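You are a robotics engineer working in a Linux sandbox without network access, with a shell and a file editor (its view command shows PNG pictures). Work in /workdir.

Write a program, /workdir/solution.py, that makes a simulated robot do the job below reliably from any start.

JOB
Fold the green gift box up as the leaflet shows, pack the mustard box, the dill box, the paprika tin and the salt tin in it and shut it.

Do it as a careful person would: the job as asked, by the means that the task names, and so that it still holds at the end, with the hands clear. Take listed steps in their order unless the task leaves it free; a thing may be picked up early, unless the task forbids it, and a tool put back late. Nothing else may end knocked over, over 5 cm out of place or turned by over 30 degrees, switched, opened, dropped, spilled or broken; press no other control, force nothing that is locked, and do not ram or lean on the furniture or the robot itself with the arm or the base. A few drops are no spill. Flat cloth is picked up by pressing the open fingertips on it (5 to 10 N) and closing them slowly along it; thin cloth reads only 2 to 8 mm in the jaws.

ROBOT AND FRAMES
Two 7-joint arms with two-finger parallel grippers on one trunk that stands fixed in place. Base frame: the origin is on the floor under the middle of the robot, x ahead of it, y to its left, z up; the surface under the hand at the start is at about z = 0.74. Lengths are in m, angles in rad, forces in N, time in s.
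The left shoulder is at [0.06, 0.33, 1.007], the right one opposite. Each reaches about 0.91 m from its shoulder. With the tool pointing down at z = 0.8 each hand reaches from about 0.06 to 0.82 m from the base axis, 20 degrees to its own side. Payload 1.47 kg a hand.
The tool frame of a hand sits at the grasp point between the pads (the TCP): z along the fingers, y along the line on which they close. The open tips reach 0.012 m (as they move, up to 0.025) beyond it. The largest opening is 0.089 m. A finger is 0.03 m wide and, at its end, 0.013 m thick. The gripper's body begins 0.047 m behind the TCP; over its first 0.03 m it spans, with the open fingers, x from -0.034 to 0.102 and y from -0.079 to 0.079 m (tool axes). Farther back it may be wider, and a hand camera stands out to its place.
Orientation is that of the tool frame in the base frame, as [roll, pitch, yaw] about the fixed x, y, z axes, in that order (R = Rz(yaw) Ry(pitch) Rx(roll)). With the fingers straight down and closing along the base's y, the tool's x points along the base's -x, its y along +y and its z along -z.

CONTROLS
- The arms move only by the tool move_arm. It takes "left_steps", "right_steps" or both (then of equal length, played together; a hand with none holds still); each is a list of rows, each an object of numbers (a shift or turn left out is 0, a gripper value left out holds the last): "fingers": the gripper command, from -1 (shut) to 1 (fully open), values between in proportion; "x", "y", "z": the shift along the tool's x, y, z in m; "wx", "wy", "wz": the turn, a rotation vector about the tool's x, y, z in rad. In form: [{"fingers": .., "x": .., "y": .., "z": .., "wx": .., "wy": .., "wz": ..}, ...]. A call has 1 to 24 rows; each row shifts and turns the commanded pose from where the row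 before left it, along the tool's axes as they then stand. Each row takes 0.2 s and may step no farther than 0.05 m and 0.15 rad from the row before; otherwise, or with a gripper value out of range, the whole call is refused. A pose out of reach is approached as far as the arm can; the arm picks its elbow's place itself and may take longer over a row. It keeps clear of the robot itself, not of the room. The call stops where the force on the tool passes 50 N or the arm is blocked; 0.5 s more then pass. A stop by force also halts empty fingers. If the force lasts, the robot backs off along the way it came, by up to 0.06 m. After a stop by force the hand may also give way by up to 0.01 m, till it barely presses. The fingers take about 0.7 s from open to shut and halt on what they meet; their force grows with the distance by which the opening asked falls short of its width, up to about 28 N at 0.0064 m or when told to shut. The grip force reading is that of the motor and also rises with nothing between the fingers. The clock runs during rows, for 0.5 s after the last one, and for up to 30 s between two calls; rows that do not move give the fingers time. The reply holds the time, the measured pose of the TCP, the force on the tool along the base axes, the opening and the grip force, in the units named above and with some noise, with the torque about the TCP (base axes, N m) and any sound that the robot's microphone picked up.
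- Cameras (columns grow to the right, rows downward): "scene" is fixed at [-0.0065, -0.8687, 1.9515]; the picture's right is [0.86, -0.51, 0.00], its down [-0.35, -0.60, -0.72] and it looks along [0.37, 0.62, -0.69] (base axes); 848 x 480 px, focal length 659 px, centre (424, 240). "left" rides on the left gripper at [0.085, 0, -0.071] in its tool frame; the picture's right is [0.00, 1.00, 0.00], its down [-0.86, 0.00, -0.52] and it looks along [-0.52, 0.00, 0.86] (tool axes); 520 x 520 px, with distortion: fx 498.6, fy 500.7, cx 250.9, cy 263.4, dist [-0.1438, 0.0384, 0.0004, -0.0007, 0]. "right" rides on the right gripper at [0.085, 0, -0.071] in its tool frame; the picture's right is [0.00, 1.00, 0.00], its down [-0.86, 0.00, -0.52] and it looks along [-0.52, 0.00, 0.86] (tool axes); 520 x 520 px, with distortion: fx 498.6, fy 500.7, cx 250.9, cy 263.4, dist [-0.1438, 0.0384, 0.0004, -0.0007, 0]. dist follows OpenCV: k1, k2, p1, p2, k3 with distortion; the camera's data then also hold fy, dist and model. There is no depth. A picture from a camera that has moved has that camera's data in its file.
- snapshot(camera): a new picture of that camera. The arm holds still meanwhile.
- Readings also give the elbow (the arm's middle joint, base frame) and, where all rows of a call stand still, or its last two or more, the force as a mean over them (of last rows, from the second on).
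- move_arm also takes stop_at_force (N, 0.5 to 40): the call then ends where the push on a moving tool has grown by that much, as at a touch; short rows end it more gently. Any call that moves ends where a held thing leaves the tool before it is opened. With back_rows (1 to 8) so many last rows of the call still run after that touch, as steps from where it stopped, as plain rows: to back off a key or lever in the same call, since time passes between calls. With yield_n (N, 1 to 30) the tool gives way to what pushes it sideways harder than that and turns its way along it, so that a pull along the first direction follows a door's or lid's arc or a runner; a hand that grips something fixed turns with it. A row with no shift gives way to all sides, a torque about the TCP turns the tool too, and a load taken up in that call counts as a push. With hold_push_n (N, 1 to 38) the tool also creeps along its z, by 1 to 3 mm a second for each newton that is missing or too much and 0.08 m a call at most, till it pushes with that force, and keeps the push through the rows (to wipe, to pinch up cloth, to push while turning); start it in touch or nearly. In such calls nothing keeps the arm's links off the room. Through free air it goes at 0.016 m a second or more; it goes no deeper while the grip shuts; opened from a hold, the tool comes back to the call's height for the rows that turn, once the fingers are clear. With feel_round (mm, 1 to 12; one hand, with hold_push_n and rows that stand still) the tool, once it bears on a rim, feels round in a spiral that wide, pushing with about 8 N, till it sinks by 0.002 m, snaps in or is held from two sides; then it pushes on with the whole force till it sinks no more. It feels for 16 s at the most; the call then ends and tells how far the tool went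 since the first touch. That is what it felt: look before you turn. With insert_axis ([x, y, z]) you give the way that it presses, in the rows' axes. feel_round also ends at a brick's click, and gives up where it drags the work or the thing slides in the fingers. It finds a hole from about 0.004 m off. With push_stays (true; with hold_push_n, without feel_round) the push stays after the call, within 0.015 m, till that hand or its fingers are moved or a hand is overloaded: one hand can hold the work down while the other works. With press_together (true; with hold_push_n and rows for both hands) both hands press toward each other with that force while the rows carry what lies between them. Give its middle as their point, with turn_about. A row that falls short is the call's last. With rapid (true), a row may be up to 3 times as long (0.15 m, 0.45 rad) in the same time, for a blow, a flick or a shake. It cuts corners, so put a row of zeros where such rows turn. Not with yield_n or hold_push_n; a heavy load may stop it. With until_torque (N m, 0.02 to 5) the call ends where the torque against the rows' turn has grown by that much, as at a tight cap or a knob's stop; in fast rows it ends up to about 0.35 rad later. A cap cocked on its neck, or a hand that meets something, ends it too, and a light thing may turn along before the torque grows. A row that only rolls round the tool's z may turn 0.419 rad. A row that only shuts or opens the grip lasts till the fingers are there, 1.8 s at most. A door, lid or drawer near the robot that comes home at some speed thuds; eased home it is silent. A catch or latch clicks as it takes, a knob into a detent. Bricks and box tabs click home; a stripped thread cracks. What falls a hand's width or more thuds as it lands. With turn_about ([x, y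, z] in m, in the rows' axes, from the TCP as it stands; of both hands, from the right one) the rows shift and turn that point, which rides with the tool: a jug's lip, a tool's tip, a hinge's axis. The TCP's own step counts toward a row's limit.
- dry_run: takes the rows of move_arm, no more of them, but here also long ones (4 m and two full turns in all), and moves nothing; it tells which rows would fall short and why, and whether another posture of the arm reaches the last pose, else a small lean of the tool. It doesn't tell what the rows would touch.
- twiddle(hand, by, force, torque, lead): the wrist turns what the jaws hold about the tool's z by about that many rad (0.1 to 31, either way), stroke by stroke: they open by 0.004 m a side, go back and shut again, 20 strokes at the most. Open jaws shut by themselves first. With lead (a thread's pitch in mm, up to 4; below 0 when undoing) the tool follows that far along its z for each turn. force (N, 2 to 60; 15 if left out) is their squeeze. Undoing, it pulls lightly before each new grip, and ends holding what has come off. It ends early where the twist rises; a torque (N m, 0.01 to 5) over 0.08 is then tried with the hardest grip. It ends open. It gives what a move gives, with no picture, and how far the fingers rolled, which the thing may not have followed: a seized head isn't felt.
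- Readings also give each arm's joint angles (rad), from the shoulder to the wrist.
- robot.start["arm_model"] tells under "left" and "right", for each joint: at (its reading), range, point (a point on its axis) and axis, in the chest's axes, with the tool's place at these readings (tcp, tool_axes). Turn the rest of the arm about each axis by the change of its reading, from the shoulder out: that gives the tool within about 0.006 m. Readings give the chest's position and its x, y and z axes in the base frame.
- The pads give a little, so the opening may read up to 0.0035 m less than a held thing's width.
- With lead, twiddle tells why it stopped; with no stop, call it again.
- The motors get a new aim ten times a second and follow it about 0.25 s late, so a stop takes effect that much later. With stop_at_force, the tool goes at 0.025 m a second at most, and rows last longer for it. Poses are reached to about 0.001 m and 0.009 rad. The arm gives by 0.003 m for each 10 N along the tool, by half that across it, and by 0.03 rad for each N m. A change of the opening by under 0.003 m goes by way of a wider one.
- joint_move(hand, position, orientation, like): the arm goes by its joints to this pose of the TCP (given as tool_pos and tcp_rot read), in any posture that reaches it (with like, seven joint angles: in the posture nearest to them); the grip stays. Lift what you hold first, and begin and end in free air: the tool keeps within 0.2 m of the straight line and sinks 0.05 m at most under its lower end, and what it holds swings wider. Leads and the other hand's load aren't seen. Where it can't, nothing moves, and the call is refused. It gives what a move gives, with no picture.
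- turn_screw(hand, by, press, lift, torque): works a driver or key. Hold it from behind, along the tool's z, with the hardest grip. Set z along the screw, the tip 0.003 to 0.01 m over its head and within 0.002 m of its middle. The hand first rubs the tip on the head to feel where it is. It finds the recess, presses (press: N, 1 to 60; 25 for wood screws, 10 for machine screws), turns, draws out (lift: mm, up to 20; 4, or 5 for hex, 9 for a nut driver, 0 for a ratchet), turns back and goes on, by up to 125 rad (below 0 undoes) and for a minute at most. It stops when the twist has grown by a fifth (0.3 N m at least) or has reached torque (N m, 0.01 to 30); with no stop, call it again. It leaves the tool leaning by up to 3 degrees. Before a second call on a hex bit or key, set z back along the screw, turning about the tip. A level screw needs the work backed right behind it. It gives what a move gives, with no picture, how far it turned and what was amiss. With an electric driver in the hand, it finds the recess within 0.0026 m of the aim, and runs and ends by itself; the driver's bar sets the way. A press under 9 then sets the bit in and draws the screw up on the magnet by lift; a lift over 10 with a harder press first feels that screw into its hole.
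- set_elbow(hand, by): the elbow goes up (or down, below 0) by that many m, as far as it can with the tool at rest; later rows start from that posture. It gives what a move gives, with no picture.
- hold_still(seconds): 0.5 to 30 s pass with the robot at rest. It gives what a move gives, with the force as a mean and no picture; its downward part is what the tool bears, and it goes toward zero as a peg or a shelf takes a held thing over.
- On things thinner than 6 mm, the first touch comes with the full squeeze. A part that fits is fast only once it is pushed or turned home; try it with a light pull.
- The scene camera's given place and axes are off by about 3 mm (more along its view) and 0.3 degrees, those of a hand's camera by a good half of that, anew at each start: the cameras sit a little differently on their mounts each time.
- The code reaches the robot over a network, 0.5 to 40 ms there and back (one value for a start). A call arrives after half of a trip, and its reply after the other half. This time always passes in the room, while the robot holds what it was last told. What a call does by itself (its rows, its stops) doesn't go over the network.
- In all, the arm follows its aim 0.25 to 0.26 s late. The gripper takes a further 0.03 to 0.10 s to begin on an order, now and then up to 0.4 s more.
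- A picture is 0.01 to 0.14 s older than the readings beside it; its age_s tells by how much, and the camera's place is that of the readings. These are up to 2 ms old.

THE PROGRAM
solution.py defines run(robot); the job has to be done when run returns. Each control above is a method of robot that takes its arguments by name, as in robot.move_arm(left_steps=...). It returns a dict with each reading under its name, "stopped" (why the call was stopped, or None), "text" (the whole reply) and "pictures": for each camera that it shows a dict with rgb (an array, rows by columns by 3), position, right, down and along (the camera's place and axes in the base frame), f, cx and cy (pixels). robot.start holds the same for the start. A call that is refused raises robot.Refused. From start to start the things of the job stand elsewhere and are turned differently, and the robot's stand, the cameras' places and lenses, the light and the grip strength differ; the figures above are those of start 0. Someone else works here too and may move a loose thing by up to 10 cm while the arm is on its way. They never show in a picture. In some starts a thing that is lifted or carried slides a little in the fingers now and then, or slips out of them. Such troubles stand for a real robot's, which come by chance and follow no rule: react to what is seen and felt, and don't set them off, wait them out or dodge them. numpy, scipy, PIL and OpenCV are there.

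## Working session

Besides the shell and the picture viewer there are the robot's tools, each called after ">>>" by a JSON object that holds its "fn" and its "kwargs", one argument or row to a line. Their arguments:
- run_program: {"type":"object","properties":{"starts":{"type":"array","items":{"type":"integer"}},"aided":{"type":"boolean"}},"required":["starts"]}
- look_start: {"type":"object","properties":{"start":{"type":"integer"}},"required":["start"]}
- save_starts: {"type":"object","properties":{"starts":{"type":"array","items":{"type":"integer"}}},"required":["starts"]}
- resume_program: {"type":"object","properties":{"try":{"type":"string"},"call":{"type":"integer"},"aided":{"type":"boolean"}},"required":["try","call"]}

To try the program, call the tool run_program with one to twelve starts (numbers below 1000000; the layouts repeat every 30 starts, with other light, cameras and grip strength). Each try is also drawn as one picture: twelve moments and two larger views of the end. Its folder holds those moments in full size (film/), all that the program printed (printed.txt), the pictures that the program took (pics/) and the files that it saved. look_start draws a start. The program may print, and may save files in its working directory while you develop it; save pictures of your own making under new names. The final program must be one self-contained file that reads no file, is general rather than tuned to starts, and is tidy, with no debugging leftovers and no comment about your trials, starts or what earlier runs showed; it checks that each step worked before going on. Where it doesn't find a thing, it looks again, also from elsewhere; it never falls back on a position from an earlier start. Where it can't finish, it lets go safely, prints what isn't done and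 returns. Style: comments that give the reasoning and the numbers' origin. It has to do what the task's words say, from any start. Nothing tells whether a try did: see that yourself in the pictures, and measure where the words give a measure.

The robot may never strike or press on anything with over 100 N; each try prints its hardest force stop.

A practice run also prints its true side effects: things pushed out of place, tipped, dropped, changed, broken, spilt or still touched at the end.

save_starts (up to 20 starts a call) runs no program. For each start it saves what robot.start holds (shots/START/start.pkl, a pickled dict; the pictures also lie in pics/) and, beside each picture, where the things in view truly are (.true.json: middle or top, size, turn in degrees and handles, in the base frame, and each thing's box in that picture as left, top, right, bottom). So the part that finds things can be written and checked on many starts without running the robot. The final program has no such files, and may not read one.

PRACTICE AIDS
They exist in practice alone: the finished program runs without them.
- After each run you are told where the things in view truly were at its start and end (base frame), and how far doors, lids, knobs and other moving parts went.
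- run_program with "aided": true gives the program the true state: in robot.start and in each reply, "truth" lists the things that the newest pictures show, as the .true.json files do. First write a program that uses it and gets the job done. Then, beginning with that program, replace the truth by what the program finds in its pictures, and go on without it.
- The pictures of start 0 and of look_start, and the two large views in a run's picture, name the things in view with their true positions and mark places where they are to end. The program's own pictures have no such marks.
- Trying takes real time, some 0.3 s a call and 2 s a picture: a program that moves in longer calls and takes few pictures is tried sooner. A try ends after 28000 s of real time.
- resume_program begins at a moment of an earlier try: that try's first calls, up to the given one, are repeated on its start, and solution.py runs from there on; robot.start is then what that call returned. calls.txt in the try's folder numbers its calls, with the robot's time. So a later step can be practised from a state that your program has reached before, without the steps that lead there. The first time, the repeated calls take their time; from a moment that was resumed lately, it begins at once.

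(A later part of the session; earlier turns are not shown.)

```bash
cd /workdir; cat src/b_arms.py; diff src/b_arms.py dev/src_046/b_arms.py | head -5
```

```text
# ---------------------------------------------------------------------------
# The arms: their reach, the room they take, and their moves.
# ---------------------------------------------------------------------------

EASY, DOABLE = 0.9, 1.4     # strains of an arm: one to plan for, and one to put up with


class Chain:
    """The kinematics of one arm, from the model that the robot gives."""

    def __init__(self, model, chest, chest_axes):
        A = np.array(chest_axes, float).T
        self.zero = np.array(model["at"])
        self.low, self.high = (np.array(model["range"]) + (0.1, -0.1)).T
        self.points = 1000 * (np.array(model["point"]) @ A.T + chest)
        self.axes = np.array([unit(A @ a) for a in model["axis"]])
        self.tcp = 1000 * (A @ model["tcp"] + chest)
        self.R = Rotation.from_matrix(A @ np.array(model["tool_axes"]).T).as_matrix()
        self.shoulder = self.points[0]
        self.twists = np.zeros((7, 4, 4))       # how points move as each joint begins to turn
        self.twists[:, :3, :3] = np.cross(np.eye(3), self.axes[:, None])
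        self.twists[:, :3, 3] = np.cross(self.points, self.axes)

    def forward(self, q):
        """The TCP's pose, and for each joint the matrix that takes its link from the model's place to its own."""
        angles = (q - self.zero)[:, None, None]
        links = np.eye(4) + np.sin(angles) * self.twists + (1 - np.cos(angles)) * (self.twists @ self.twists)
        for i in range(1, 7):
            links[i] = links[i - 1] @ links[i]
        R, t = links[6, :3, :3], links[6, :3, 3]
        return Pose(R @ self.tcp + t, R @ self.R), links

    def jacobian(self, q):
        """The TCP's pose, and how fast it shifts (in m) and turns as each joint turns."""
        pose, links = self.forward(q)
        R, t = links[:, :3, :3], links[:, :3, 3]
        shifts = R @ (self.twists[:, :3, :3] @ ((pose.p - t)[:, None] @ R).transpose(0, 2, 1) + self.twists[:, :3, 3:])
        return pose, shifts[:, :, 0].T / 1000, (R @ self.axes[:, :, None])[:, :, 0].T

    def near(self, pose, q):
        """Joint angles for the pose, found from q, with the elbow up; None if there are none."""
        q = np.array(q, float)
        for i in range(40):
            now, shifts, turns = self.jacobian(q)
            miss = np.concatenate([(pose.p - now.p) / 1000, 0.3 * now.R @ turn_between(now.R, pose.R)])
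            J = np.vstack([shifts, 0.3 * turns])
            inverse = J.T @ np.linalg.inv(J @ J.T + 1e-4 * np.eye(6))
            step = inverse @ miss
            if i < 30:      # the spare freedom goes to untwisting the upper arm, which lifts the elbow
                spare = np.eye(7)[2] - inverse @ J[:, 2]
                step -= (q[2] + step[2]) * spare / max(spare[2], 0.3)
            size = np.abs(step).max()
            q = np.clip(q + step * 0.5 / max(size, 0.5), self.low, self.high)
            if size < 2e-3:
                break
        return q if np.linalg.norm(miss) < 3e-3 else None

    def strain(self, q):
        """Low for an easy posture: elbow up and bent, wrist away from its stops."""
        return (2 * abs(q[2]) + 0.2 * abs(q[4]) + 0.1 * abs(q[6]) + 3 * max(0, abs(q[6]) - 2.7)
                + 3 * max(0, 0.95 - q[3]) + 2 * max(0, 0.3 - q[5]))

    def solve(self, pose):
        """The easiest posture for the pose, or None."""
        d = pose.p - 250 * pose.R[:, 2] - self.shoulder
        if np.linalg.norm(d) > 740:     # upper arm 293, forearm 351, wrist offset 76
            return None
        swing = math.atan2(d[1], d[0]) * self.axes[0][2]
        found = [self.near(pose, [swing, 0.2, 0, 1.8, 0, 1.2, roll]) for roll in (-1.6, 1.6)]
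        return min((q for q in found if q is not None), key=self.strain, default=None)

    def follow(self, poses):
        """Postures along a path, or None if some part of it is out of reach."""
        postures = [self.solve(poses[0])]
        for pose in poses[1:]:
            if postures[-1] is not None:
                postures.append(self.near(pose, postures[-1]))
        return None if postures[-1] is None else postures

    def balls(self, q, opening, sway=0):
        """Balls that fill out the hand and the forearm, if the elbow may be `sway` mm off its place."""
        pose, links = self.forward(q)
        elbow, wrist = (links[i, :3] @ (*self.points[i], 1) for i in (3, 5))
        return np.vstack([hand_balls(pose._replace(opening=opening)), np.linspace((*wrist, 55), (*elbow, 55 + sway), 5)])


def hand_balls(pose):
    """Balls (x, y, z, radius) that fill out the wrist, the camera and the fingers; sized from pictures."""
    h, t = pose.opening / 2, tip_length(pose.opening)
    balls = [(0, 0, -160, 48), (0, 0, -220, 52), (-40, 0, -98, 27), (88, 0, -85, 22), (60, 0, -105, 15)]
    for s in (-1, 1):
        balls += [(0, s * (h + 4), t - 12, 14), (0, s * (h + 8), t - 34, 16), (0, s * (h + 19), t - 54, 16),
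                  (0, s * 68, -54, 14), (0, s * 64, -78, 18), (0, s * 24, -72, 27), (0, s * 16, -112, 38)]
    balls = np.array(balls, float)
    balls[:, :3] = balls[:, :3] @ pose.R.T + pose.p
    return balls


# A block is something to keep clear of: its middle, its axes and its half sizes.
Block = namedtuple("Block", "middle R half")


def card_blocks(box, names=PANELS):
    blocks, frames = [], box.frames()
    for name in names:
        (R, t), outline = frames[name], np.array(PANELS[name].outline)
        low, high = np.r_[outline.min(0), 0], np.r_[outline.max(0), CARD]
        blocks.append(Block(R @ (low + high) / 2 + t, R, (high - low) / 2))
    return blocks


def gap_to_blocks(balls, blocks):
    middles, Rs, halves = (np.array(part) for part in zip(*blocks))
    local = np.einsum("bnj,bjk->bnk", balls[None, :, :3] - middles[:, None], Rs)
    outside = np.maximum(np.abs(local) - halves[:, None], 0)
    return (np.linalg.norm(outside, axis=2) - balls[:, 3]).min()


def gap_between(balls, others):
    apart = np.linalg.norm(balls[:, None, :3] - others[None, :, :3], axis=2)
    return (apart - balls[:, 3:] - others[:, 3]).min()


class Arms:
    """Turns paths of poses into the robot's rows and keeps track of where the arms are aimed."""

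    def __init__(self, robot):
        self.robot = robot
        self.reading = start = robot.start
        self.chains = {hand: Chain(start["arm_model"][hand], start["chest position"], start["chest axes"])
                       for hand in OTHER}
        self.aim = {hand: self.pose(hand) for hand in OTHER}
        self.unsure = set()     # hands whose aim the robot has moved by itself
        self.holding = {}       # the force (a vector) with which a hand holds the work down
        self.clicks = 0         # how many have been heard

    def call(self, control, **arguments):
        reply = getattr(self.robot, control)(**arguments)
        self.clicks += str(reply.get("heard")).count("click")
        return reply

    def pose(self, hand):
        R = Rotation.from_euler("xyz", self.reading[hand + "_tcp_rot"]).as_matrix()
        return Pose(1000 * np.array(self.reading[hand + "_tool_pos"]), R)

    def opening(self, hand):
        return 1000 * self.reading[hand + "_opening"]

    def tip(self, hand):
        pose = self.pose(hand)
        return pose.p + pose.R[:, 2] * tip_length(self.opening(hand))

    def force(self, hand):
        return np.array(self.reading.get(hand + "_mean force", self.reading[hand + "_ft_force"]))

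    def joints(self, hand):
        return np.array(self.reading[hand + "_joint angles"])

    def balls(self, hand):
        return self.chains[hand].balls(self.joints(hand), self.opening(hand))

    def give(self, hand):
        """The matrix of how far the hand gives, in mm for each newton: each joint by 1 mrad for a N m, and
        0.26 mm on top of that (fitted to pushes on a table). It does not give straight along the force."""
        shifts = self.chains[hand].jacobian(self.joints(hand))[1]
        return shifts @ shifts.T + 0.26 * np.eye(3)

    def steps(self, hand, path, speed):
        """The path cut into poses a row apart: `speed` mm and 0.14 rad at most (the robot allows 0.15)."""
        last, steps = self.aim[hand], []
        for pose in path:
            angle = np.linalg.norm(turn_between(last.R, pose.R))
            n = max(1, math.ceil(np.linalg.norm(pose.p - last.p) / speed), math.ceil(angle / 0.14))
            steps += [between_poses(last, pose, k / n)._replace(opening=pose.opening) for k in range(1, n + 1)]
            last = pose
        return steps

    def send(self, hand, steps, **options):
        """One call of move_arm. Returns why it stopped, or None."""
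        rows, last = [], self.aim[hand]
        for pose in steps:
            values = np.r_[last.R.T @ (pose.p - last.p) / 1000, turn_between(last.R, pose.R)]
            rows.append(dict(zip(("x", "y", "z", "wx", "wy", "wz"), values.tolist())))
            if pose.opening is not None:
                rows[-1]["fingers"] = float(np.clip(pose.opening / 44.5 - 1, -1, 1))
            last = pose
        self.reading = self.call("move_arm", **{hand + "_steps": rows}, **options)
        return self.take_note(hand, last)

    def take_note(self, hand, last):
        """Takes in the reply to a move that was to end at this pose. Returns why it stopped, or None."""
        self.holding.pop(hand, None)
        stopped, fell_short = self.reading["stopped"], "out of reach" in self.reading["text"]
        if fell_short and not stopped and np.linalg.norm(self.pose(hand).p - last.p) > 10:
            stopped = "sent out of its reach"
        # Rows count from the robot's own aim, which can't be read. The pose shows it to about 1 mm,
        # and less well under a load, so a reading is only blended in unless the robot has moved the aim.
        force = self.force(hand)
        loaded = np.linalg.norm(force) > 1.5
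        share = 1.0 if stopped or fell_short or hand in self.unsure else 0.0 if loaded else 0.4
        self.aim[hand] = between_poses(last, shifted(self.pose(hand), -self.give(hand) @ force * loaded), share)
        if not loaded:
            self.unsure.discard(hand)
        # A jolt on either hand ends the push of the one that holds the work down; it is then taken up anew.
        other = OTHER[hand]
        if other in self.holding and self.force(other)[2] < -0.5 * self.holding[other][2]:
            self.aim[other] = self.pose(other)
            self.hold_down(other, self.holding[other])
        return stopped

    @staticmethod
    def bear(hand, stopped, holding=False):
        """A move goes on after a jolt on the other hand. The robot also halts when card that both
        fingers touched leaves them; that only matters if something is meant to be held."""
        if not ("held thing" in stopped and not holding or f"({OTHER[hand]} hand)" in stopped):
            raise Failed(f"the {hand} hand was {stopped}")

    def move(self, hand, path, speed=45, holding=False):
        steps = self.steps(hand, path, speed)
        while steps:
            if stopped := self.send(hand, steps[:24]):
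                self.bear(hand, stopped, holding)
                row = re.search(r"row (\d+)", stopped)
                steps = self.steps(hand, steps[min(int(row.group(1)) if row else 24, 24, len(steps)) - 1:], speed)
            else:
                steps = steps[24:]

    def swing(self, hand, pose, q):
        """Goes to the pose by the joints, and ends in that posture; false if the robot will not."""
        angles = Rotation.from_matrix(pose.R).as_euler("xyz")
        for _ in range(3):
            try:
                self.reading = self.call("joint_move", hand=hand, position=(pose.p / 1000).tolist(),
                                         orientation=angles.tolist(), like=q.tolist())
            except self.robot.Refused:
                return False
            if not (stopped := self.take_note(hand, pose)):
                return True
            self.bear(hand, stopped)
        raise Failed(f"the {hand} hand was {stopped}")

    def hold_down(self, hand, force):
        """An outstretched arm gives so far that the robot takes it for blocked; it then has to push less."""
        for share in (1, 0.85, 0.7):
            if not self.push(hand, [self.aim[hand]] * 12, share * force, push_stays=True):
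                break
        self.holding[hand] = share * force

    def push(self, hand, path, force, in_touch=True, **options):
        """Follows a short path while pushing with a steady force. Returns why it stopped, or None.

        In touch, the aim has to creep the way that the arm gives, or the force would come out askew."""
        axis = unit(self.give(hand) @ force if in_touch else force)
        steps = self.steps(hand, path, 45)
        self.unsure.add(hand)
        stopped = self.send(hand, steps, hold_push_n=float(force @ axis), insert_axis=(self.aim[hand].R.T @ axis).tolist(), **options)
        if not stopped:
            self.aim[hand] = self.aim[hand]._replace(R=steps[-1].R)
        return stopped

    def touch(self, hand, pose, newtons=2):
        """Creeps towards the pose; true if something was met on the way."""
        return bool(self.send(hand, self.steps(hand, [pose], 2)[:24], stop_at_force=newtons))

    def grip(self, hand, opening):
        """Sets the fingers and returns the opening at which they came to rest."""
        self.move(hand, [self.aim[hand]._replace(opening=opening)])
        return self.opening(hand)

    def wait(self, seconds):
        self.reading = self.call("hold_still", seconds=seconds)

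    def travel(self, hand, goal, blocks, holding=False):
        """Goes through free air to the pose, clear of the blocks and of the other arm.

        The way is planned in joint angles, so that the wrist unwinds the right way round and the
        elbow stays up: long rows would let it sag outwards, into whatever stands beside the robot.
        A load does go by rows, which are gentler and end as soon as it slips."""
        chain, others = self.chains[hand], self.balls(OTHER[hand])
        opening = max(self.opening(hand), goal.opening or 0)
        first, last = self.joints(hand), chain.solve(goal)
        if last is None or gap_between(chain.balls(last, opening), others) < 0:
            raise Failed(f"the {hand} hand cannot get to {goal.p.round()}")

        def between(q0, q1):
            n = math.ceil(max(np.abs(q1 - q0).max() / 0.05, 1))
            return [q0 + (q1 - q0) * k / n for k in range(1, n + 1)]

        def gap(q):
            balls = chain.balls(q, opening)
            return min(gap_to_blocks(balls, blocks), gap_between(balls, others) - 15)

        def drawn_back(q):
            """The posture itself, and ones with the hand drawn back, higher or nearer to the shoulder.
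            A load is not taken nearer, where it would hang beyond the table's edge."""
            pose = chain.forward(q)[0]
            home = unit((chain.shoulder - pose.p) * [1, 1, 0]) * (not holding)
            found = [chain.near(shifted(backed(pose, back), UP * up + home * nearer), q) for back, up, nearer
                     in ((70, 0, 0), (0, 90, 20), (0, 60, 120), (90, 90, 40), (0, 180, 60), (0, 260, 140))]
            return [q] + [v for v in found if v is not None]

        def length(way):
            return sum(np.abs(b - a).max() for a, b in zip(way, way[1:]))

        # The ends may lie closer to the work than the 25 mm wanted on the way.
        ends = [(chain.forward(q)[0].p, gap(q) - 3) for q in (first, last)]

        def clear(q):
            p = chain.forward(q)[0].p
            return gap(q) >= min(25, *(least + 0.1 * np.linalg.norm(p - end) for end, least in ends))

        ways = sorted(([first, a, b, last] for a in drawn_back(first) for b in drawn_back(last)), key=length)
        for way in ways:
            legs = [between(a, b) for a, b in zip(way, way[1:]) if a is not b]
            if all(map(clear, itertools.chain(*legs))):
                break
        else:
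            raise Failed(f"no free way for the {hand} hand to {goal.p.round()}")
        for leg in legs:
            path = [chain.forward(q)[0] for q in leg]
            if leg is legs[-1]:
                path[-1] = goal._replace(opening=None)
            if holding or not self.swing(hand, path[-1], leg[-1]):
                self.move(hand, thinned(self.aim[hand], path), holding=holding)
        if not holding and goal.opening is not None and abs(goal.opening - self.opening(hand)) > 1.5:
            self.grip(hand, goal.opening)


def thinned(start, path):
    """Leaves out poses of a dense path as long as each row stays within the robot's limits."""
    kept = [start]
    for pose, following in zip(path, path[1:]):
        if (np.linalg.norm(following.p - kept[-1].p) > 45
                or np.linalg.norm(turn_between(kept[-1].R, following.R)) > 0.14):
            kept.append(pose)
    return kept[1:] + path[-1:]
81a82,86
>     def places(self, q):
>         """The TCP's pose, the wrist and the elbow."""
>         pose, links = self.forward(q)
>         return pose, *(links[i, :3] @ (*self.points[i], 1) for i in (5, 3))
```

```bash
cd /workdir; grep -n "fold in the right" runs/048_start1/log.txt | head; awk '/fold in the right ears/{f=1} f' runs/048_start1/log.txt | head -70 | cut -c1-330
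```

```text
170:STEP fold in the right ears call 147 cpu43
STEP fold in the right ears call 147 cpu43
148 t291 move<withdraw:1921 r 70,-28,98 F 0,1,0 o0 H0 box 1,1,0,0 
PLACE 479,220,-75 cpu3.7
149 t296 swing<travel:1926 l -268,-167,287 F 0,0,0 o89 H-0 box 1,1,0,0 
150 t298 swing<travel:1926 r -1,-56,89 F 0,0,-1 o0 H-0 box 1,1,0,0 
151 t300 move<grip:1926 r 1,-56,91 F 0,0,1 o45 H1 box 1,1,0,0 
152 snap right picture_<reach 
153 t301 move<reach:1926 r 0,-57,31 F -1,-1,0 o45 H0 box 1,1,0,0 
154 t302 move<grip:1927 r 0,-57,30 F 1,0,0 o3 H1 box 1,0,0,0 fw=90 bw=91
155 t305 move<slide_box:1928 r -49,-66,30 F 0,0,0 o3 H0 box -77,-17,29,0 bw=89
156 t306 move<grip:1930 r 1,-56,32 F 1,0,0 o45 H-0 box 1,1,0,0 fw=88
157 t307 move<withdraw:1931 r 1,-57,101 F 1,-1,-1 o45 H1 box 1,1,0,0 
158 t309 swing<travel:1932 r 19,27,407 F 0,0,0 o45 H-1 box 1,1,0,0 
159 t310 move<grip:1932 r 22,23,416 F 0,1,-1 o89 H-1 box 1,1,0,0 
160 snap right picture_<look_at 
SURVEY 480,220,-75 box 1,0,0,0 l=-43(-38) cpu0.4
161 t313 swing<travel:1402 r 612,-265,288 F 1,1,0 o89 H-0 box 1,0,0,0 
162 t315 swing<travel:1402 l -55,-17,68 F 1,0,0 o89 H-0 box 1,0,0,0 
163 t316 move<grip:1402 l -52,-9,67 F -2,0,18 o0 H0 box -27,33,0,0 fw=92 row=0
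164 snap left picture_<reach 
165 t318 swing<travel:1402 l -4,32,401 F 0,0,0 o0 H0 box -25,33,0,0 fw=88 bw=88
166 t320 move<grip:1402 l -7,27,411 F 0,0,0 o89 H-0 box -25,33,0,0 
167 snap left picture_<look_at 
SURVEY 505,252,-75 box 0,0,0,0 l=-44(-38) cpu0.6
FAILED the box is no longer where it was
168 t322 swing<travel:0 l -214,-72,288 F -1,0,0 o89 H-0 box 0,0,0,0 
169 t324 swing<travel:0 r 221,8,335 F -1,-1,0 o89 H-1 box 0,0,0,0 
170 snap right picture_<look_at 
SURVEY 505,253,-75 box 1,0,0,0 rfe=-17(-17) rbe=-43(?) l=-43(-38) cpu0.7
PLACE 479,220,-75 cpu3.8
171 t332 swing<travel:1926 r 0,-56,103 F -1,-1,0 o89 H-1 box 1,0,0,0 
172 t333 move<grip:1926 r 0,-56,91 F 0,0,0 o44 H0 box 1,0,0,0 
173 snap right picture_<reach 
174 t334 move<reach:1926 r -1,-57,30 F 0,0,0 o44 H0 box 1,0,0,0 
175 t335 move<grip:1927 r -1,-57,30 F 0,1,0 o3 H-0 box 2,0,0,0 fw=90
176 t338 move<slide_box:1928 r 26,-90,30 F 0,0,0 o3 H0 box 27,-33,0,0 bw=87
177 t339 move<grip:1930 r 0,-56,31 F 0,-1,0 o45 H-0 box 2,0,0,0 fw=88
178 t340 move<withdraw:1931 r 0,-56,101 F 0,0,0 o45 H0 box 2,0,0,0 
179 t342 swing<travel:1932 r 19,34,402 F 1,0,1 o45 H-0 box 2,0,0,0 
180 t343 move<grip:1932 r 23,30,410 F 0,0,0 o89 H0 box 2,0,0,0 
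181 snap right picture_<look_at 
SURVEY 480,218,-75 box 0,0,0,0 l=-46(-38) cpu0.5
182 t346 swing<travel:1402 r 611,-267,287 F 0,1,1 o89 H0 box 0,0,0,0 
183 t348 swing<travel:1402 l -55,-17,69 F 0,-1,1 o89 H1 box 0,0,0,0 
184 t349 move<grip:1402 l -50,-11,67 F 2,-2,19 o0 H-1 box -24,31,-1,0 fw=92
185 snap left picture_<reach 
   TEXT stopped (left hand): the held thing left the tool; the commanded pose is now the measured one
   STOP stopped (left hand): the held thing left the tool; the commanded pose is now the measured one
FAILED posture [0.143, -0.14, 0.066, 2.707, 0.517, 0.253, -0.787] [0.21, -0.49, -0.0, 2.17, 0.0, 0.92, -0.0]
186 t350 swing<travel:1402 l -30,-1,86 F 3,1,1 o0 H0 box -23,32,-1,0 fw=87
187 t352 swing<travel:1402 l -4,34,398 F 0,1,0 o0 H-0 box -23,32,-1,0 
188 t353 move<grip:1402 l -7,30,408 F 0,0,0 o89 H0 box -23,32,-1,0 
189 snap left picture_<look_at 
SURVEY 504,251,-76 box 2,0,0,0 l=-47(-38) cpu0.5
FAILED the box is no longer where it was
190 t355 swing<travel:0 l -214,-73,288 F -1,0,0 o89 H0 box 2,0,0,0 
191 t358 swing<travel:0 r 221,10,333 F 0,-1,0 o89 H-0 box 2,0,0,0 
192 snap right picture_<look_at 
SURVEY 504,251,-76 box 3,0,0,0 rfe=-19(-17) rbe=-43(?) l=-46(-38) cpu0.9
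PLACE 479,220,-75 cpu3.7
193 t365 swing<travel:1926 r 1,-56,102 F 0,-1,0 o89 H-0 box 3,0,0,0 
194 t367 move<grip:1926 r 0,-57,91 F 0,0,0 o45 H-0 box 3,0,0,0 
195 snap right picture_<reach 
196 t368 move<reach:1926 r 0,-56,31 F -1,-1,0 o45 H1 box 3,0,0,0 
197 t369 move<grip:1927 r 0,-57,30 F 0,0,1 o3 H0 box 3,0,0,0 fw=90 bw=86
198 t371 move<slide_box:1928 r 26,-88,30 F 0,0,1 o3 H0 box 27,-32,1,0 
199 t372 move<grip:1930 r 1,-56,31 F -1,-1,1 o45 H0 box 3,0,0,0 fw=88
200 t373 move<withdraw:1931 r 1,-56,100 F 1,1,-1 o45 H-0 box 3,0,0,0 
201 t375 swing<travel:1932 r 20,37,398 F 0,0,0 o45 H0 box 3,0,0,0 
202 t376 move<grip:1932 r 23,32,408 F 0,0,0 o88 H0 box 3,0,0,0 
```

```bash
cd /workdir; cat src/e_steps.py
```

```text
# ---------------------------------------------------------------------------
# The steps of the job.
#
# A crease springs back by 20 degrees at least, and keeps about 0.59 of the
# angle at which it has been held for a few seconds. Whatever is to stay upright
# by itself is therefore bent to 150 degrees or more.
# ---------------------------------------------------------------------------

PAD = 7.5           # thickness of a fingertip
FACE = 15.0         # half the width of a finger
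HAND_AT = {-1: "left", 1: "right"}


def on_arc(radius, angle, outside=0.0):
    """(away from the box, up) from a crease, for a point of its flap, `outside` mm off the middle layer."""
    return radius * cos(angle) + outside * sin(angle), CARD / 2 + radius * sin(angle) - outside * cos(angle)


def holder_pose(box, u, v, towards, lean, camera=1):
    """Shut fingers standing on the floor with their lowest edge at (u, v), the wrist leaning away."""
    towards = unit([*towards, 0])
    return box.pose((u, v, CARD), leaning(towards, lean), camera * towards, 0, (camera * FACE, 0))


class Flap:
    """Poses of fingers that work on a flap of the floor from outside, with their flat side."""

    def __init__(self, box, outwards, length, opening=0, along=0.0, camera=1):
        self.box, self.outwards, self.length, self.opening, self.camera = box, outwards, length, opening, camera
        self.crease = outwards * [HALF_U, HALF_V, 0] + along * np.cross(UP, outwards)
        self.inwards = box.R @ -outwards

    def finger(self, out, w, lean=0):
        """The fingers' leading edge `out` mm from the crease and w mm above the table."""
        return self.box.pose(self.crease + out * self.outwards + w * UP, leaning(self.outwards, lean),
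                             -self.camera * self.outwards, self.opening, (self.camera * FACE, 0))

    def beside(self, w):
        return self.finger(self.length + 8, w)

    def on(self, radius, angle, lean=0):
        return self.finger(*on_arc(radius, angle, CARD / 2), lean)


class Step:
    """A step of the job, done chiefly by the hand on one side of the box (1: right, -1: left)."""

    yaws = (-90, -105, -75, -120, -60)      # headings of the box to choose from; at -90 its front faces the robot
    margin = 15                             # mm between card and tray
    least = {}                              # the angles that these creases have at least once the step is done
    disturbed = ()                          # other creases that it may change
    tilt, seen_from = 0, None               # how they are looked at

    def __init__(self, scene, side):
        self.scene, self.arms, self.side = scene, scene.arms, side

    @property
    def hand(self):
        return HAND_AT[self.side]

    @property
    def box(self):
        return self.scene.box

    def paths(self, box):
        """(hand, poses): the farthest poses of each stretch of the work, by which a place for it is chosen."""
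        raise NotImplementedError

    def act(self):
        raise NotImplementedError

    def done(self):
        self.scene.survey(self.hand, [*self.least, *self.disturbed], self.tilt, self.seen_from)
        return all(self.box.folds.get(crease, 0) >= angle for crease, angle in self.least.items())

    def suits(self, box, strain, spare):
        """Whether the step can be done with the box there, with that many mm to spare."""
        return (box.x - self.scene.edge >= 60 + spare and self.scene.tray_gap(box) >= self.margin + spare
                and all(self.scene.effort(hand, poses) <= strain for hand, poses in self.paths(box)))

    def expect(self, folds):
        self.scene.box = self.box.folded(folds)

    def pinch(self, hand):
        """Shuts the fingers on a single layer of card, which reads 3 mm."""
        if not 1.5 < self.arms.grip(hand, 0) < 8:
            raise Failed(f"the {hand} hand has missed the card")

    def floor_holder(self, box):
        """The other hand, standing on the half of the floor that is farther from this side."""
        return holder_pose(box, -50 * self.side, -12, (-self.side, -1), 20, -1)

    def hold_down(self, pose, force):
        hand = OTHER[self.hand]
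        if hand not in self.arms.holding:
            self.scene.let_go()
            self.scene.reach(hand, shifted(pose, 2 * UP))
            self.arms.hold_down(hand, force)

    def press_down_to(self, goal, newtons):
        """The arm gives by up to 1 mm a newton: aims lower till the hand is at the goal's height."""
        arms, hand = self.arms, self.hand
        for _ in range(12):
            short = arms.pose(hand).p[2] - goal.p[2]
            if short < 2:
                break
            spare = newtons - arms.force(hand)[2]
            arms.move(hand, [shifted(arms.aim[hand], -UP * np.clip(0.5 * spare, 0, min(short, 4)))] * 3)
        arms.wait(6)

    def find_edge(self, flap, newtons, twist=0):
        """Sets the fingertips on the table beside the flap's 3 mm edge and pushes on that edge."""
        arms, hand = self.arms, self.hand
        above, below = (swung(flap.beside(w), np.zeros(3), UP, twist) for w in (5, -6))
        arms.move(hand, [above], 15)
        if not arms.touch(hand, below):     # the flap juts out over the table's edge
            arms.move(hand, [shifted(arms.aim[hand], UP * (TABLE + 0.5 - arms.tip(hand)[2]))])
        arms.push(hand, [arms.aim[hand]] * 7, 3 * flap.inwards, in_touch=False)
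        arms.push(hand, [arms.aim[hand]] * 5, newtons * flap.inwards)

    def get_under(self, flap, newtons):
        """Gets the open fingers under a flap that lies flat on the table.

        Friction lifts its edge, but a fingertip never gets lower on that edge than where it began.
        So one finger lifts the edge while the other stays low and then takes it over."""
        arms, hand, twist = self.arms, self.hand, 5
        self.find_edge(flap, newtons, twist)
        corner, tip = flap.opening / 2 + PAD, tip_length(flap.opening)
        first, second = vec(FACE, corner, tip), vec(FACE, -corner, tip - 13)
        tilt = math.degrees(math.asin(13 / (2 * corner)))

        def push(path):
            arms.push(hand, path, newtons * flap.inwards)

        # The edge draws back by about 1.5 mm as it rises.
        push([shifted(swung(arms.aim[hand], first, -flap.inwards, tilt * share), share * (16 * UP + 1.5 * flap.inwards))
              for share in np.linspace(0, 1, 7)[1:]])
        level = swung(arms.aim[hand], first, UP, -twist)
        twisted = swung(level, second, UP, -twist)
        push([level, twisted, twisted] + [swung(twisted, second, flap.inwards, tilt * k / 3) for k in range(1, 4)])
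        level = swung(arms.aim[hand], second, UP, twist)
        push([shifted(swung(level, second, np.cross(flap.inwards, UP), lean), lift * UP)
              for lift, lean in ((0, 0), (5, 8), (9, 16), (12, 24), (15, 32), (18, 40))])
        arms.move(hand, [flap.finger(flap.length - 18, 28, 48), flap.finger(flap.length - 30, 31, 55)], 6)


class RaiseFront(Step):
    """Done wherever the blank lies, for only a raised wall gives a good hold to slide it by."""

    name = "raise the front wall"
    least = {"front": 83}       # leaning out farther, it would hold its ears in the way of the side walls
    disturbed = (("front ear", -1), ("front ear", 1))
    sway = 70       # the robot places the elbows itself, up to this far from where they are planned

    def suits(self, box, strain, spare):
        return True

    def plan(self, room, sway):
        """The working hand's side, its flap while it lifts the wall and while it creases it, and the pose
        of the hand that holds the floor down behind the wall; or None.

        While the wall is lifted the hands are in line, or the blank would turn. Wall and ears swing
        past the holder with `room` mm to spare."""
        box, scene = self.box, self.scene
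        swept = [block for angle in range(80, 161, 10) for block in card_blocks(box.folded({"front": angle}), ("front", *self.disturbed))]

        def rated(hand, poses):
            """The effort that the poses take, and the room."""
            chain, effort = self.arms.chains[hand], scene.effort(hand, poses)
            if effort > DOABLE:
                return math.inf, None
            return effort, np.vstack([chain.balls(q, 0, sway) for q in chain.follow(poses)])

        @functools.cache
        def working(hand, lift_u, crease_u, camera):
            lift, crease = (Flap(box, -V, WALL, 0, u, camera) for u in (lift_u, crease_u))
            return lift, crease, *rated(hand, [lift.beside(60), lift.beside(0), lift.on(46, 100), crease.finger(-62, 28)])

        @functools.cache
        def holding(hand, lean, u, azimuth, camera):
            pose = holder_pose(box, u, 35, (cos(azimuth), sin(azimuth)), lean, camera)
            if gap_to_blocks(hand_balls(pose), swept) < room:
                return pose, math.inf, None
            return pose, *rated(hand, [backed(pose, 50), pose])

        azimuths = (-30, -15, *range(0, 181, 30), 195, 210)
        stands = itertools.product((25, 32, 40, 50), (-75, -60, -40, 40, 60, 75), azimuths, (1, -1))
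        works = itertools.product(OTHER, (-45, -25, 25, 45), (-40, 40), (-1, 1))    # clear of the thumb notch
        best, least = None, math.inf
        for stand, (hand, lift_u, crease_u, camera) in itertools.product(stands, works):
            lean, u = stand[:2]
            if abs(u - lift_u) > 50:
                continue
            lift, crease, effort, worker = working(hand, lift_u, crease_u, camera)
            cost = effort + lean / 25 + abs(u - lift_u) / 100 + abs(u - crease_u) / 200
            if cost < least:
                pose, effort, holder = holding(OTHER[hand], *stand)
                uncrossed = SIDE_OF[hand] * (crease.finger(0, 0).p - backed(pose, 250).p)[1] > -40
                if cost + effort < least and uncrossed and gap_between(worker, holder) > 10:
                    best, least = (-SIDE_OF[hand], lift, crease, pose), cost + effort
        return best

    def drag_nearer(self):
        """Presses the open fingers on the blank and drags it towards where the farther shoulder is nearest.
        It follows the fingertips by about half of their way."""
        scene, arms, box = self.scene, self.arms, self.box
        places = (box.at(box.x + x, box.y + y, box.yaw) for x, y in itertools.product(range(-90, 91, 10), repeat=2))
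        places = sorted(places, key=lambda place: max(np.linalg.norm(place.origin - chain.shoulder) for chain in arms.chains.values()))
        goal = next((place for place in places if place.x > scene.edge + 70 and scene.tray_gap(place) > 15), box)
        way = goal.origin - box.origin
        poses = [box.pose((0, 20, CARD + 2), -UP, x, 70) for x in (U, V, -U, -V)]
        effort, hand, pose = min(((scene.effort(hand, [pose, shifted(pose, way)]), hand, pose) for hand in OTHER for pose in poses),
                                 key=lambda choice: choice[0])
        if effort < math.inf and way.any():
            scene.reach(hand, pose)
            arms.push(hand, [arms.aim[hand]] * 6, -12 * UP)
            arms.push(hand, [shifted(arms.aim[hand], way * k / 12) for k in range(1, 13)], -12 * UP)
            scene.box = goal
            scene.withdraw(hand)
            scene.survey(hand)

    def planned(self):
        """Drags the blank till there is a plan. Each drag that was in vain lets the margins shrink;
        an ear that brushes the holder only bends and turns the blank a little."""
        margins = [(6, self.sway), (6, 70), (1, 65), (-3, 60)]
        for drags in range(5):
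            for room, sway in dict.fromkeys(margins[:drags + 2]):
                if plan := self.plan(room, sway):
                    return plan
            self.drag_nearer()
        raise Failed("the hands cannot both get at the blank")

    def lift_edge(self, flap, angles, newtons):
        """Takes the edge along its arc by friction, pushing it towards the crease all the while."""
        arms, hand = self.arms, self.hand

        def spoke(a):
            return flap.length * (UP * sin(a) - flap.inwards * cos(a))

        for a0, a1 in zip(angles, angles[1:]):
            path = [shifted(arms.aim[hand], spoke(a) - spoke(a0)) for a in np.linspace(a0, a1, 5)[1:]]
            arms.push(hand, path, -newtons * unit(spoke((a0 + a1) / 2)))
            if arms.force(hand) @ flap.inwards > -0.3 * newtons:
                raise Failed("the front wall's edge has slipped off the fingers")

    def act(self):
        self.scene.let_go()
        self.side, flap, crease, holder = self.planned()
        self.sway += 15     # a further try leaves the arms more room
        arms, hand, angle = self.arms, self.hand, self.box.folds.get("front", 0)
        # The table's friction (0.45) alone would barely bear the push on the edge, so the holder pulls against it.
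        self.hold_down(holder, -30 * UP - 6 * flap.inwards)
        self.scene.reach(hand, flap.beside(12))
        if angle < 6:
            # The first stroke leaves the edge 8 mm up, so that the second can begin from below it.
            self.find_edge(flap, 13)
            self.lift_edge(flap, (0, 12, 28), 13)
            arms.move(hand, [flap.finger(WALL + 3, 24)], 10)
        if angle < 30:
            arms.move(hand, [flap.finger(WALL + 4, 2.5)], 10)
            arms.push(hand, [arms.aim[hand]] * 5, 3 * flap.inwards, in_touch=False)
            arms.push(hand, [arms.aim[hand]] * 3, 9 * flap.inwards)
            self.lift_edge(flap, max(angle, 8) + vec(6, 22, 38), 9)
        arms.move(hand, [flap.finger(25, 36), flap.finger(0, 44), flap.on(46, 100), crease.on(48, 120), crease.on(50, 135)], 8)
        # Beyond 135 degrees the ears bear on the side flaps and have to bend: the tips press on the top edge.
        arms.move(hand, [crease.finger(-52, 38), crease.finger(-62, 28)], 6)
        self.press_down_to(crease.finger(-62, 33), 22)
        arms.move(hand, [crease.finger(-62, 50), crease.finger(-56, 70), crease.finger(-30, 110)], 12)
        self.expect({"front": 87, **dict.fromkeys(self.disturbed, -16)})
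        self.scene.busy.discard(hand)
        self.scene.let_go()


class LiftBack(Step):
    """Back wall, lid and tuck flap come up in one piece, as their creases are still stiff."""

    name = "lift the back wall"
    yaws = (0, 15, -15, 30, -30)    # the hand leans far out over the tuck flap, which it can only do at its own side
    least = {"back": 25}

    def flap(self, box):
        return Flap(box, V, TUCK_V - HALF_V, 46)

    def holder(self, box):
        return holder_pose(box, 0, -5, (0, -1), 25)

    def paths(self, box):
        flap = self.flap(box)
        return [("right", [self.holder(box)]),
                ("left", [flap.beside(0), flap.on(195, 8, 55), flap.on(195, 95, 55), flap.on(260, 38, 55)])]

    def suits(self, box, strain, spare):
        return self.flap(box).beside(0).p[0] > self.scene.edge + 35 and super().suits(box, strain, spare)    # both tips on the table
< truncated lines 296-572 >
...lve(pose) if gap > -3 and effort < math.inf else None
                if q is not None:
                    cost = effort + chain.strain(q) + 0.1 * max(0, 6 - gap) + 0.01 * abs(lean) + 0.03 * abs(tilt)
                    ways.append((cost, pose, lean, camera))
        return min(ways, key=lambda way: way[0])[1:] if ways else None

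    def drag_free(self, place):
        """Drags the spice, with the fingertips pressed lightly on its top, to the nearest place where it can be taken."""
        scene, arms, way = self.scene, self.arms, self.plan(place, 12, 0)
        along = vec(cos(place[2]), sin(place[2]), 0) * (self.spice.outline[:, 0].max() - self.spice.width / 2)

        def free(shift):
            body = np.array([(*(place + shift + s * along)[:2], TABLE + 8, self.spice.width / 2) for s in (-1, 1)])
            return self.gap(body) > 3 and self.plan(place + shift, self.spice.width + 30)

        shifts = (distance * vec(cos(angle), sin(angle), 0) for distance in (18, 30, 42, 60, 80) for angle in range(0, 360, 30))
        shift = next(filter(free, shifts), None)
        if way is None or shift is None or self.in_box:     # card holds it back more than the fingertips can pull
            raise Failed(f"the {self.spice_name} cannot be got at")
        scene.go("right", shifted(way[0], 60 * UP))
        scene.busy.add("right")
        arms.move("right", [shifted(way[0], 6 * UP)], 20)
        arms.push("right", [arms.aim["right"]] * 8, -3 * UP)
        arms.push("right", [shifted(arms.aim["right"], shift * k / 12) for k in range(1, 13)], -3 * UP)
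        self.rise()

    def rise(self):
        self.arms.move("right", [shifted(self.arms.aim["right"], by * UP) for by in (20, 85)], 20)
        self.scene.busy.discard("right")

    def find(self):
        """A spice that has slipped out may have fallen the other way up."""
        scene, name, near = self.scene, self.spice_name, self.arms.tip("right")[:2]
        try:
            scene.find_spices([name], near)
        except Failed:
            scene.looks[name] = SPICES[name] if self.spice.label is None else overturned(self.spice)
            scene.find_spices([name], near)

    def is_held(self):
        return abs(self.arms.opening("right") - self.spice.width) <= 4

    def take(self):
        """Ends with the spice in the fingers. Returns the lean and the way of the camera."""
        scene, arms, name = self.scene, self.arms, self.spice_name
        for _ in range(5):
            if name not in scene.spices:
                self.find()
            thought = scene.spices.pop(name)
            way = self.plan(thought, self.spice.width + (12 if self.in_box else 18))
            if way is None:
                self.drag_free(thought)
                continue
            pose, lean, camera = way
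            scene.go("right", backed(pose, 65))
            # A last look from close by, as the spice may have been moved meanwhile.
            seen = search_spice(scene.picture("right"), self.spice, self.top, thought, 25)
            if seen is not None:
                angle = 0 if self.spice.round else wrap(2 * (seen[2] - thought[2])) / 2
                if np.linalg.norm((seen - thought)[:2]) < 8 and abs(angle) < 8:
                    break
                scene.spices[name] = seen
        else:
            raise Failed(f"the {name} does not stay where it was seen")
        pose = swung(shifted(pose, (seen - thought) * [1, 1, 0]), vec(0, 0, tip_length(self.spice.width)), UP, angle)
        scene.busy.add("right")
        arms.move("right", [backed(pose, 30)], 25)
        if arms.touch("right", pose, 6):    # the fingers have met something on their way down
            arms.move("right", [backed(arms.aim["right"], 3)])
        arms.grip("right", self.spice.width - 9)
        if not self.is_held():
            raise Failed(f"the {name} is not in the fingers")
        return lean, camera

    def act(self):
        scene, arms = self.scene, self.arms
        if scene.busy:
            scene.let_go()
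            scene.survey("right")
        self.corrections += self.in_box
        beside, above, pose = self.carry(self.box, *self.take())
        taken_at = arms.aim["right"]._replace(opening=pose.opening)
        lifted = shifted(taken_at, 75 * UP)
        try:
            arms.move("right", [lifted], 20, holding=True)
            scene.go("right", beside, holding=True)
            arms.move("right", [above], 30, holding=True)
            if box_moved(scene.picture("right"), self.box):
                raise Failed("the box is no longer where it was")
        except Failed:
            if self.is_held():      # it goes back where it came from
                scene.go("right", lifted, holding=True)
                self.put_down(taken_at)
            raise
        self.put_down(pose)

    def put_down(self, pose):
        arms = self.arms
        arms.move("right", [shifted(pose, 12 * UP)], 20, holding=True)
        arms.touch("right", shifted(pose, -6 * UP))
        arms.grip("right", self.spice.width + 9)
        self.rise()

    def out_of_the_way(self, place):
        """The wings come down to 74 mm from the middle, and the tuck flap to 44 mm before it.
        A spice on the floor also has to keep to its own half."""
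        outline = np.pad(self.spice.outline, ((0, 0), (0, 1))) @ turn(UP, place[2]).T + (*place[:2], TABLE)
        u, v, _ = self.box.from_base(outline).T
        return np.abs(u).max() < 72 and v.min() > -44 and (self.spice.round or (u * np.sign(self.slot[0])).min() > 2)

    def done(self):
        """A spice that is in the box but will not be set right is left there; shutting the lid shows whether it may."""
        scene, picture = self.scene, self.scene.survey("right")
        seen = search_spice(picture, self.spice, TABLE + self.slot[2], self.box.origin, 90)
        self.in_box = seen is not None and all(np.abs(self.box.from_base(seen)[:2]) < (HALF_U, HALF_V))
        if self.in_box and self.corrections < 2 and not self.out_of_the_way(seen):
            scene.spices[self.spice_name] = seen
            return False
        return self.in_box


def on_lid(slope, along, inside=0.0, tuck=None):
    """A point `along` the lid from its hinge or, with the tuck flap's angle, along that from its crease."""
    point = vec(0, HALF_V, CARD / 2 + WALL)
    if tuck is not None:
        point, slope = on_lid(slope, LID), slope + tuck
    return point + along * vec(0, cos(slope), sin(slope)) + inside * vec(0, -sin(slope), cos(slope))


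class BendLidFlaps(Step):
    """The box is too light to be worked against, so one hand always holds the lid while the other bends."""

    name = "bend the lid's wings and tuck flap"
    yaws = (-90, -97, -83)
    least = {("wing", -1): 80, ("wing", 1): 80, "tuck": 40}
    disturbed = ("lid",)
    tilt = 30

    def at_wing(self, box, side, slope, past, inside, opening, height=66, tilt=15):
        """The hand comes from the side, astride the lid's plane, its tips `past` mm beyond the wing's
        crease; the inner pad is `inside` mm before that plane."""
        along = vec(0, cos(slope), sin(slope))
        point = on_lid(slope, height, inside - opening / 2) + side * U * (WING_U + past)
        return box.pose(point, -side * U * cos(tilt) - along * sin(tilt), -along, opening)

    def over_wing(self, box, slope):
        """The right hand's hold across the wing while that is still flat. It has to reach well on to the lid,
        or the box would swing about the crease; the palm (71 mm behind the tips) only allows that from above."""
        return self.at_wing(box, 1, slope, -27, 0, 0, 95, 25)

    def at_tuck(self, box, angle, off=0):
        """Shut fingers behind the tuck flap of the upright lid."""
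        point = on_lid(90, 42, -CARD / 2 - off, angle) - 15 * U
        return box.pose(point, leaning(-V, 0.7 * max(0, angle - 70)), V, 0, (-FACE, 0))

    def paths(self, box):
        right = [backed(self.over_wing(box, 55), 90), self.at_wing(box, 1, 90, -25, 28, 38),
                 self.at_wing(box, 1, 130, -25, 5, 7), backed(self.at_wing(box, 1, 103, -25, 62, 89), 110)]
        left = [backed(self.at_wing(box, -1, 90, 38, -22, 38), 40), self.at_wing(box, -1, 90, -25, 28, 38)]
        return [("right", right), ("left", left), ("left", [backed(self.at_tuck(box, 0, 12), 50), self.at_tuck(box, 110)])]

    def suits(self, box, strain, spare):
        # Afterwards the tuck flap overhangs the front wall, by which the box is slid; and it may drift by some 6 mm.
        drifted = box.at(box.x + 6, box.y, box.yaw)
        return super().suits(box, strain, spare) and ShutLid(self.scene, -1).suits(drifted, strain, spare)

    def fold_wing(self, side):
        """Ends with wing and lid pinched together, so that this hand now holds the lid."""
        hand = HAND_AT[side]
        way = [(40, -22, 38), (40, 8, 38), (30, 22, 38), (15, 29, 38), (0, 30, 38), (-25, 28, 38), (-25, 23, 29),
               (-25, 17.5, 19), (-25, 9.5, 11)]
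        poses = [self.at_wing(self.box, side, 90, *place) for place in way]
        self.scene.reach(hand, poses[0], 40)
        self.arms.move(hand, poses[1:], 8)
        self.arms.move(hand, [self.holding_lid(side, 90)] * 2)
        if not 4.5 < self.arms.opening(hand) < 10:      # two layers read 6 to 8 mm
            raise Failed(f"the {hand} wing has not been folded onto the lid")
        self.expect({("wing", side): 172})

    def holding_lid(self, side, slope):
        return self.at_wing(self.box, side, slope, -25, 5, 7)._replace(opening=0)

    def leave_lid(self, side, slope):
        """Only the inner finger opens, and far enough for the wing to spring back past it."""
        hand = HAND_AT[side]
        self.arms.move(hand, [self.at_wing(self.box, side, slope, -25, inside, opening)
                              for inside, opening in ((16, 20), (32, 42), (48, 66), (62, 89))], 20)
        self.expect({("wing", side): 104})
        self.scene.withdraw(hand, 110)

    def act(self):
        scene, arms, box = self.scene, self.arms, self.box
        wall = box.folds["back"]
        slope = wall + box.folds["lid"]
        scene.reach("right", self.over_wing(box, slope)._replace(opening=60), 90)
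        self.pinch("right")
        arms.move("right", [self.over_wing(box, a) for a in np.linspace(slope, 90, 5)], 15, holding=True)
        self.expect({"lid": 90 - wall})
        self.fold_wing(-1)
        arms.grip("right", 38)
        scene.withdraw("right", 95)
        self.fold_wing(1)
        self.leave_lid(-1, 90)
        # The tuck flap is bent no further than needed: its spring against the front wall keeps the lid shut.
        scene.reach("left", self.at_tuck(box, 0, 12))
        arms.move("left", [self.at_tuck(box, a) for a in range(0, 111, 10)], 10)
        arms.wait(4)
        arms.move("left", [self.at_tuck(box, a) for a in (90, 70, 50, 35)], 20)
        self.expect({"tuck": 60})
        scene.withdraw("left", 90)
        scene.park("left")
        # A bow forward takes the backward set out of the lid's hinge.
        arms.move("right", [self.holding_lid(1, a) for a in range(90, 131, 10)], 15, holding=True)
        arms.wait(4)
        arms.move("right", [self.holding_lid(1, a) for a in (120, 110, 103)], 15, holding=True)
        self.expect({"lid": 97 - wall})
        self.leave_lid(1, 103)


class ShutLid(Step):
    """The front finger curls the tuck flap in behind the front wall while the back finger takes
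    the lid down. The other hand stands behind the box, which would else slide away."""

    name = "shut the lid"
    yaws = BendLidFlaps.yaws
    least = {"lid": 84, "tuck": 80, ("wing", -1): 80, ("wing", 1): 80}
    tilt = 30
    along = 0       # both hands work this far to the right of the middle, where that is easier to reach
    felt_shut = False

    def backstop(self, box, off=0):
        towards = U * cos(25) + V * sin(25)
        return box.pose((self.along, HALF_V + 2 + off, 40), leaning(towards, 45), np.cross(UP, towards), 0, (-FACE, 0))

    def astride(self, box, point, lean, opening, finger):
        """The fingers close along v and lean to the front; the edge of the front (-1) or back (1) pad is at the point."""
        across = V * cos(lean) + UP * sin(lean)
        return box.pose(point + self.along * U - finger * across * opening / 2, leaning(-V, lean), -U, opening)

    def on_tuck(self, box, slope, tuck, lean, off=0):
        """The front pad's edge on the tuck flap. From a slope of about 128 on, the back pad's edge bears on the lid."""
        span = 44
        along = span * sin(lean + 180 - slope) / sin(tuck) - CARD / 2 * sin(tuck / 2) / cos(tuck / 2)
        return self.astride(box, on_lid(slope, min(along, 34), -CARD / 2 - off, tuck), lean, span, -1)

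    def on_top(self, box, slope, lean=0, opening=89):
        return self.astride(box, on_lid(slope, 62, -CARD / 2), lean, opening, 1)

    def paths(self, box):
        poses = [backed(self.on_tuck(box, 97, 60, 0, 12), 50), self.on_tuck(box, 158, 113, 20), self.on_top(box, 180)]
        return [(OTHER[self.hand], [backed(self.backstop(box, 8), 50), self.backstop(box)]), (self.hand, poses)]

    def suits(self, box, strain, spare):
        for most, self.along in itertools.product(sorted({EASY, strain}), (0, 30, 55)):
            if super().suits(box, most, spare):
                return True
        return False

    def act(self):
        scene, arms, box, hand, other = self.scene, self.arms, self.box, self.hand, OTHER[self.hand]
        slope, tuck = box.folds["back"] + box.folds["lid"], box.folds["tuck"]
        scene.reach(other, self.backstop(box, 8))
        arms.move(other, [self.backstop(box)])
        if slope < 160:
            scene.reach(hand, self.on_tuck(box, slope, tuck, 0, 12))
            # The tuck flap's tip passes the front wall's top at a slope of 150, 16 mm inside it, and is 30 mm down at 169.
            way = ((100, 63, 0), (120, 78, 0), (128, 87, 2), (135, 97, 6), (141, 107, 10), (146, 116, 14), (150, 120, 17),
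                   (154, 118, 19), (158, 113, 20), (162, 108, 18), (166, 104, 13), (169, 101, 8))
            arms.move(hand, [self.on_tuck(box, max(a, slope + 3), b, lean) for a, b, lean in way], 7)
            arms.move(hand, [self.on_top(box, *place) for place in ((169, 8, 56), (170, 4, 72), (171,), (175,))], 8)
        else:       # the tuck flap is in already
            scene.reach(hand, self.on_top(box, 158))
        arms.touch(hand, self.on_top(box, 184), 10)
        # The last 10 degrees don't show in the box's outline, but they are felt: each is 1 mm at the fingertip.
        self.felt_shut = arms.tip(hand)[2] < TABLE + WALL + CARD + 1
        self.expect({"lid": 90, "tuck": 89, ("wing", -1): 103, ("wing", 1): 103})
        scene.withdraw(hand, 80)
        arms.move(other, [self.backstop(box, 8), backed(self.backstop(box, 8), 50)])
        scene.busy.discard(other)

    def done(self):
        return super().done() and self.felt_shut
```

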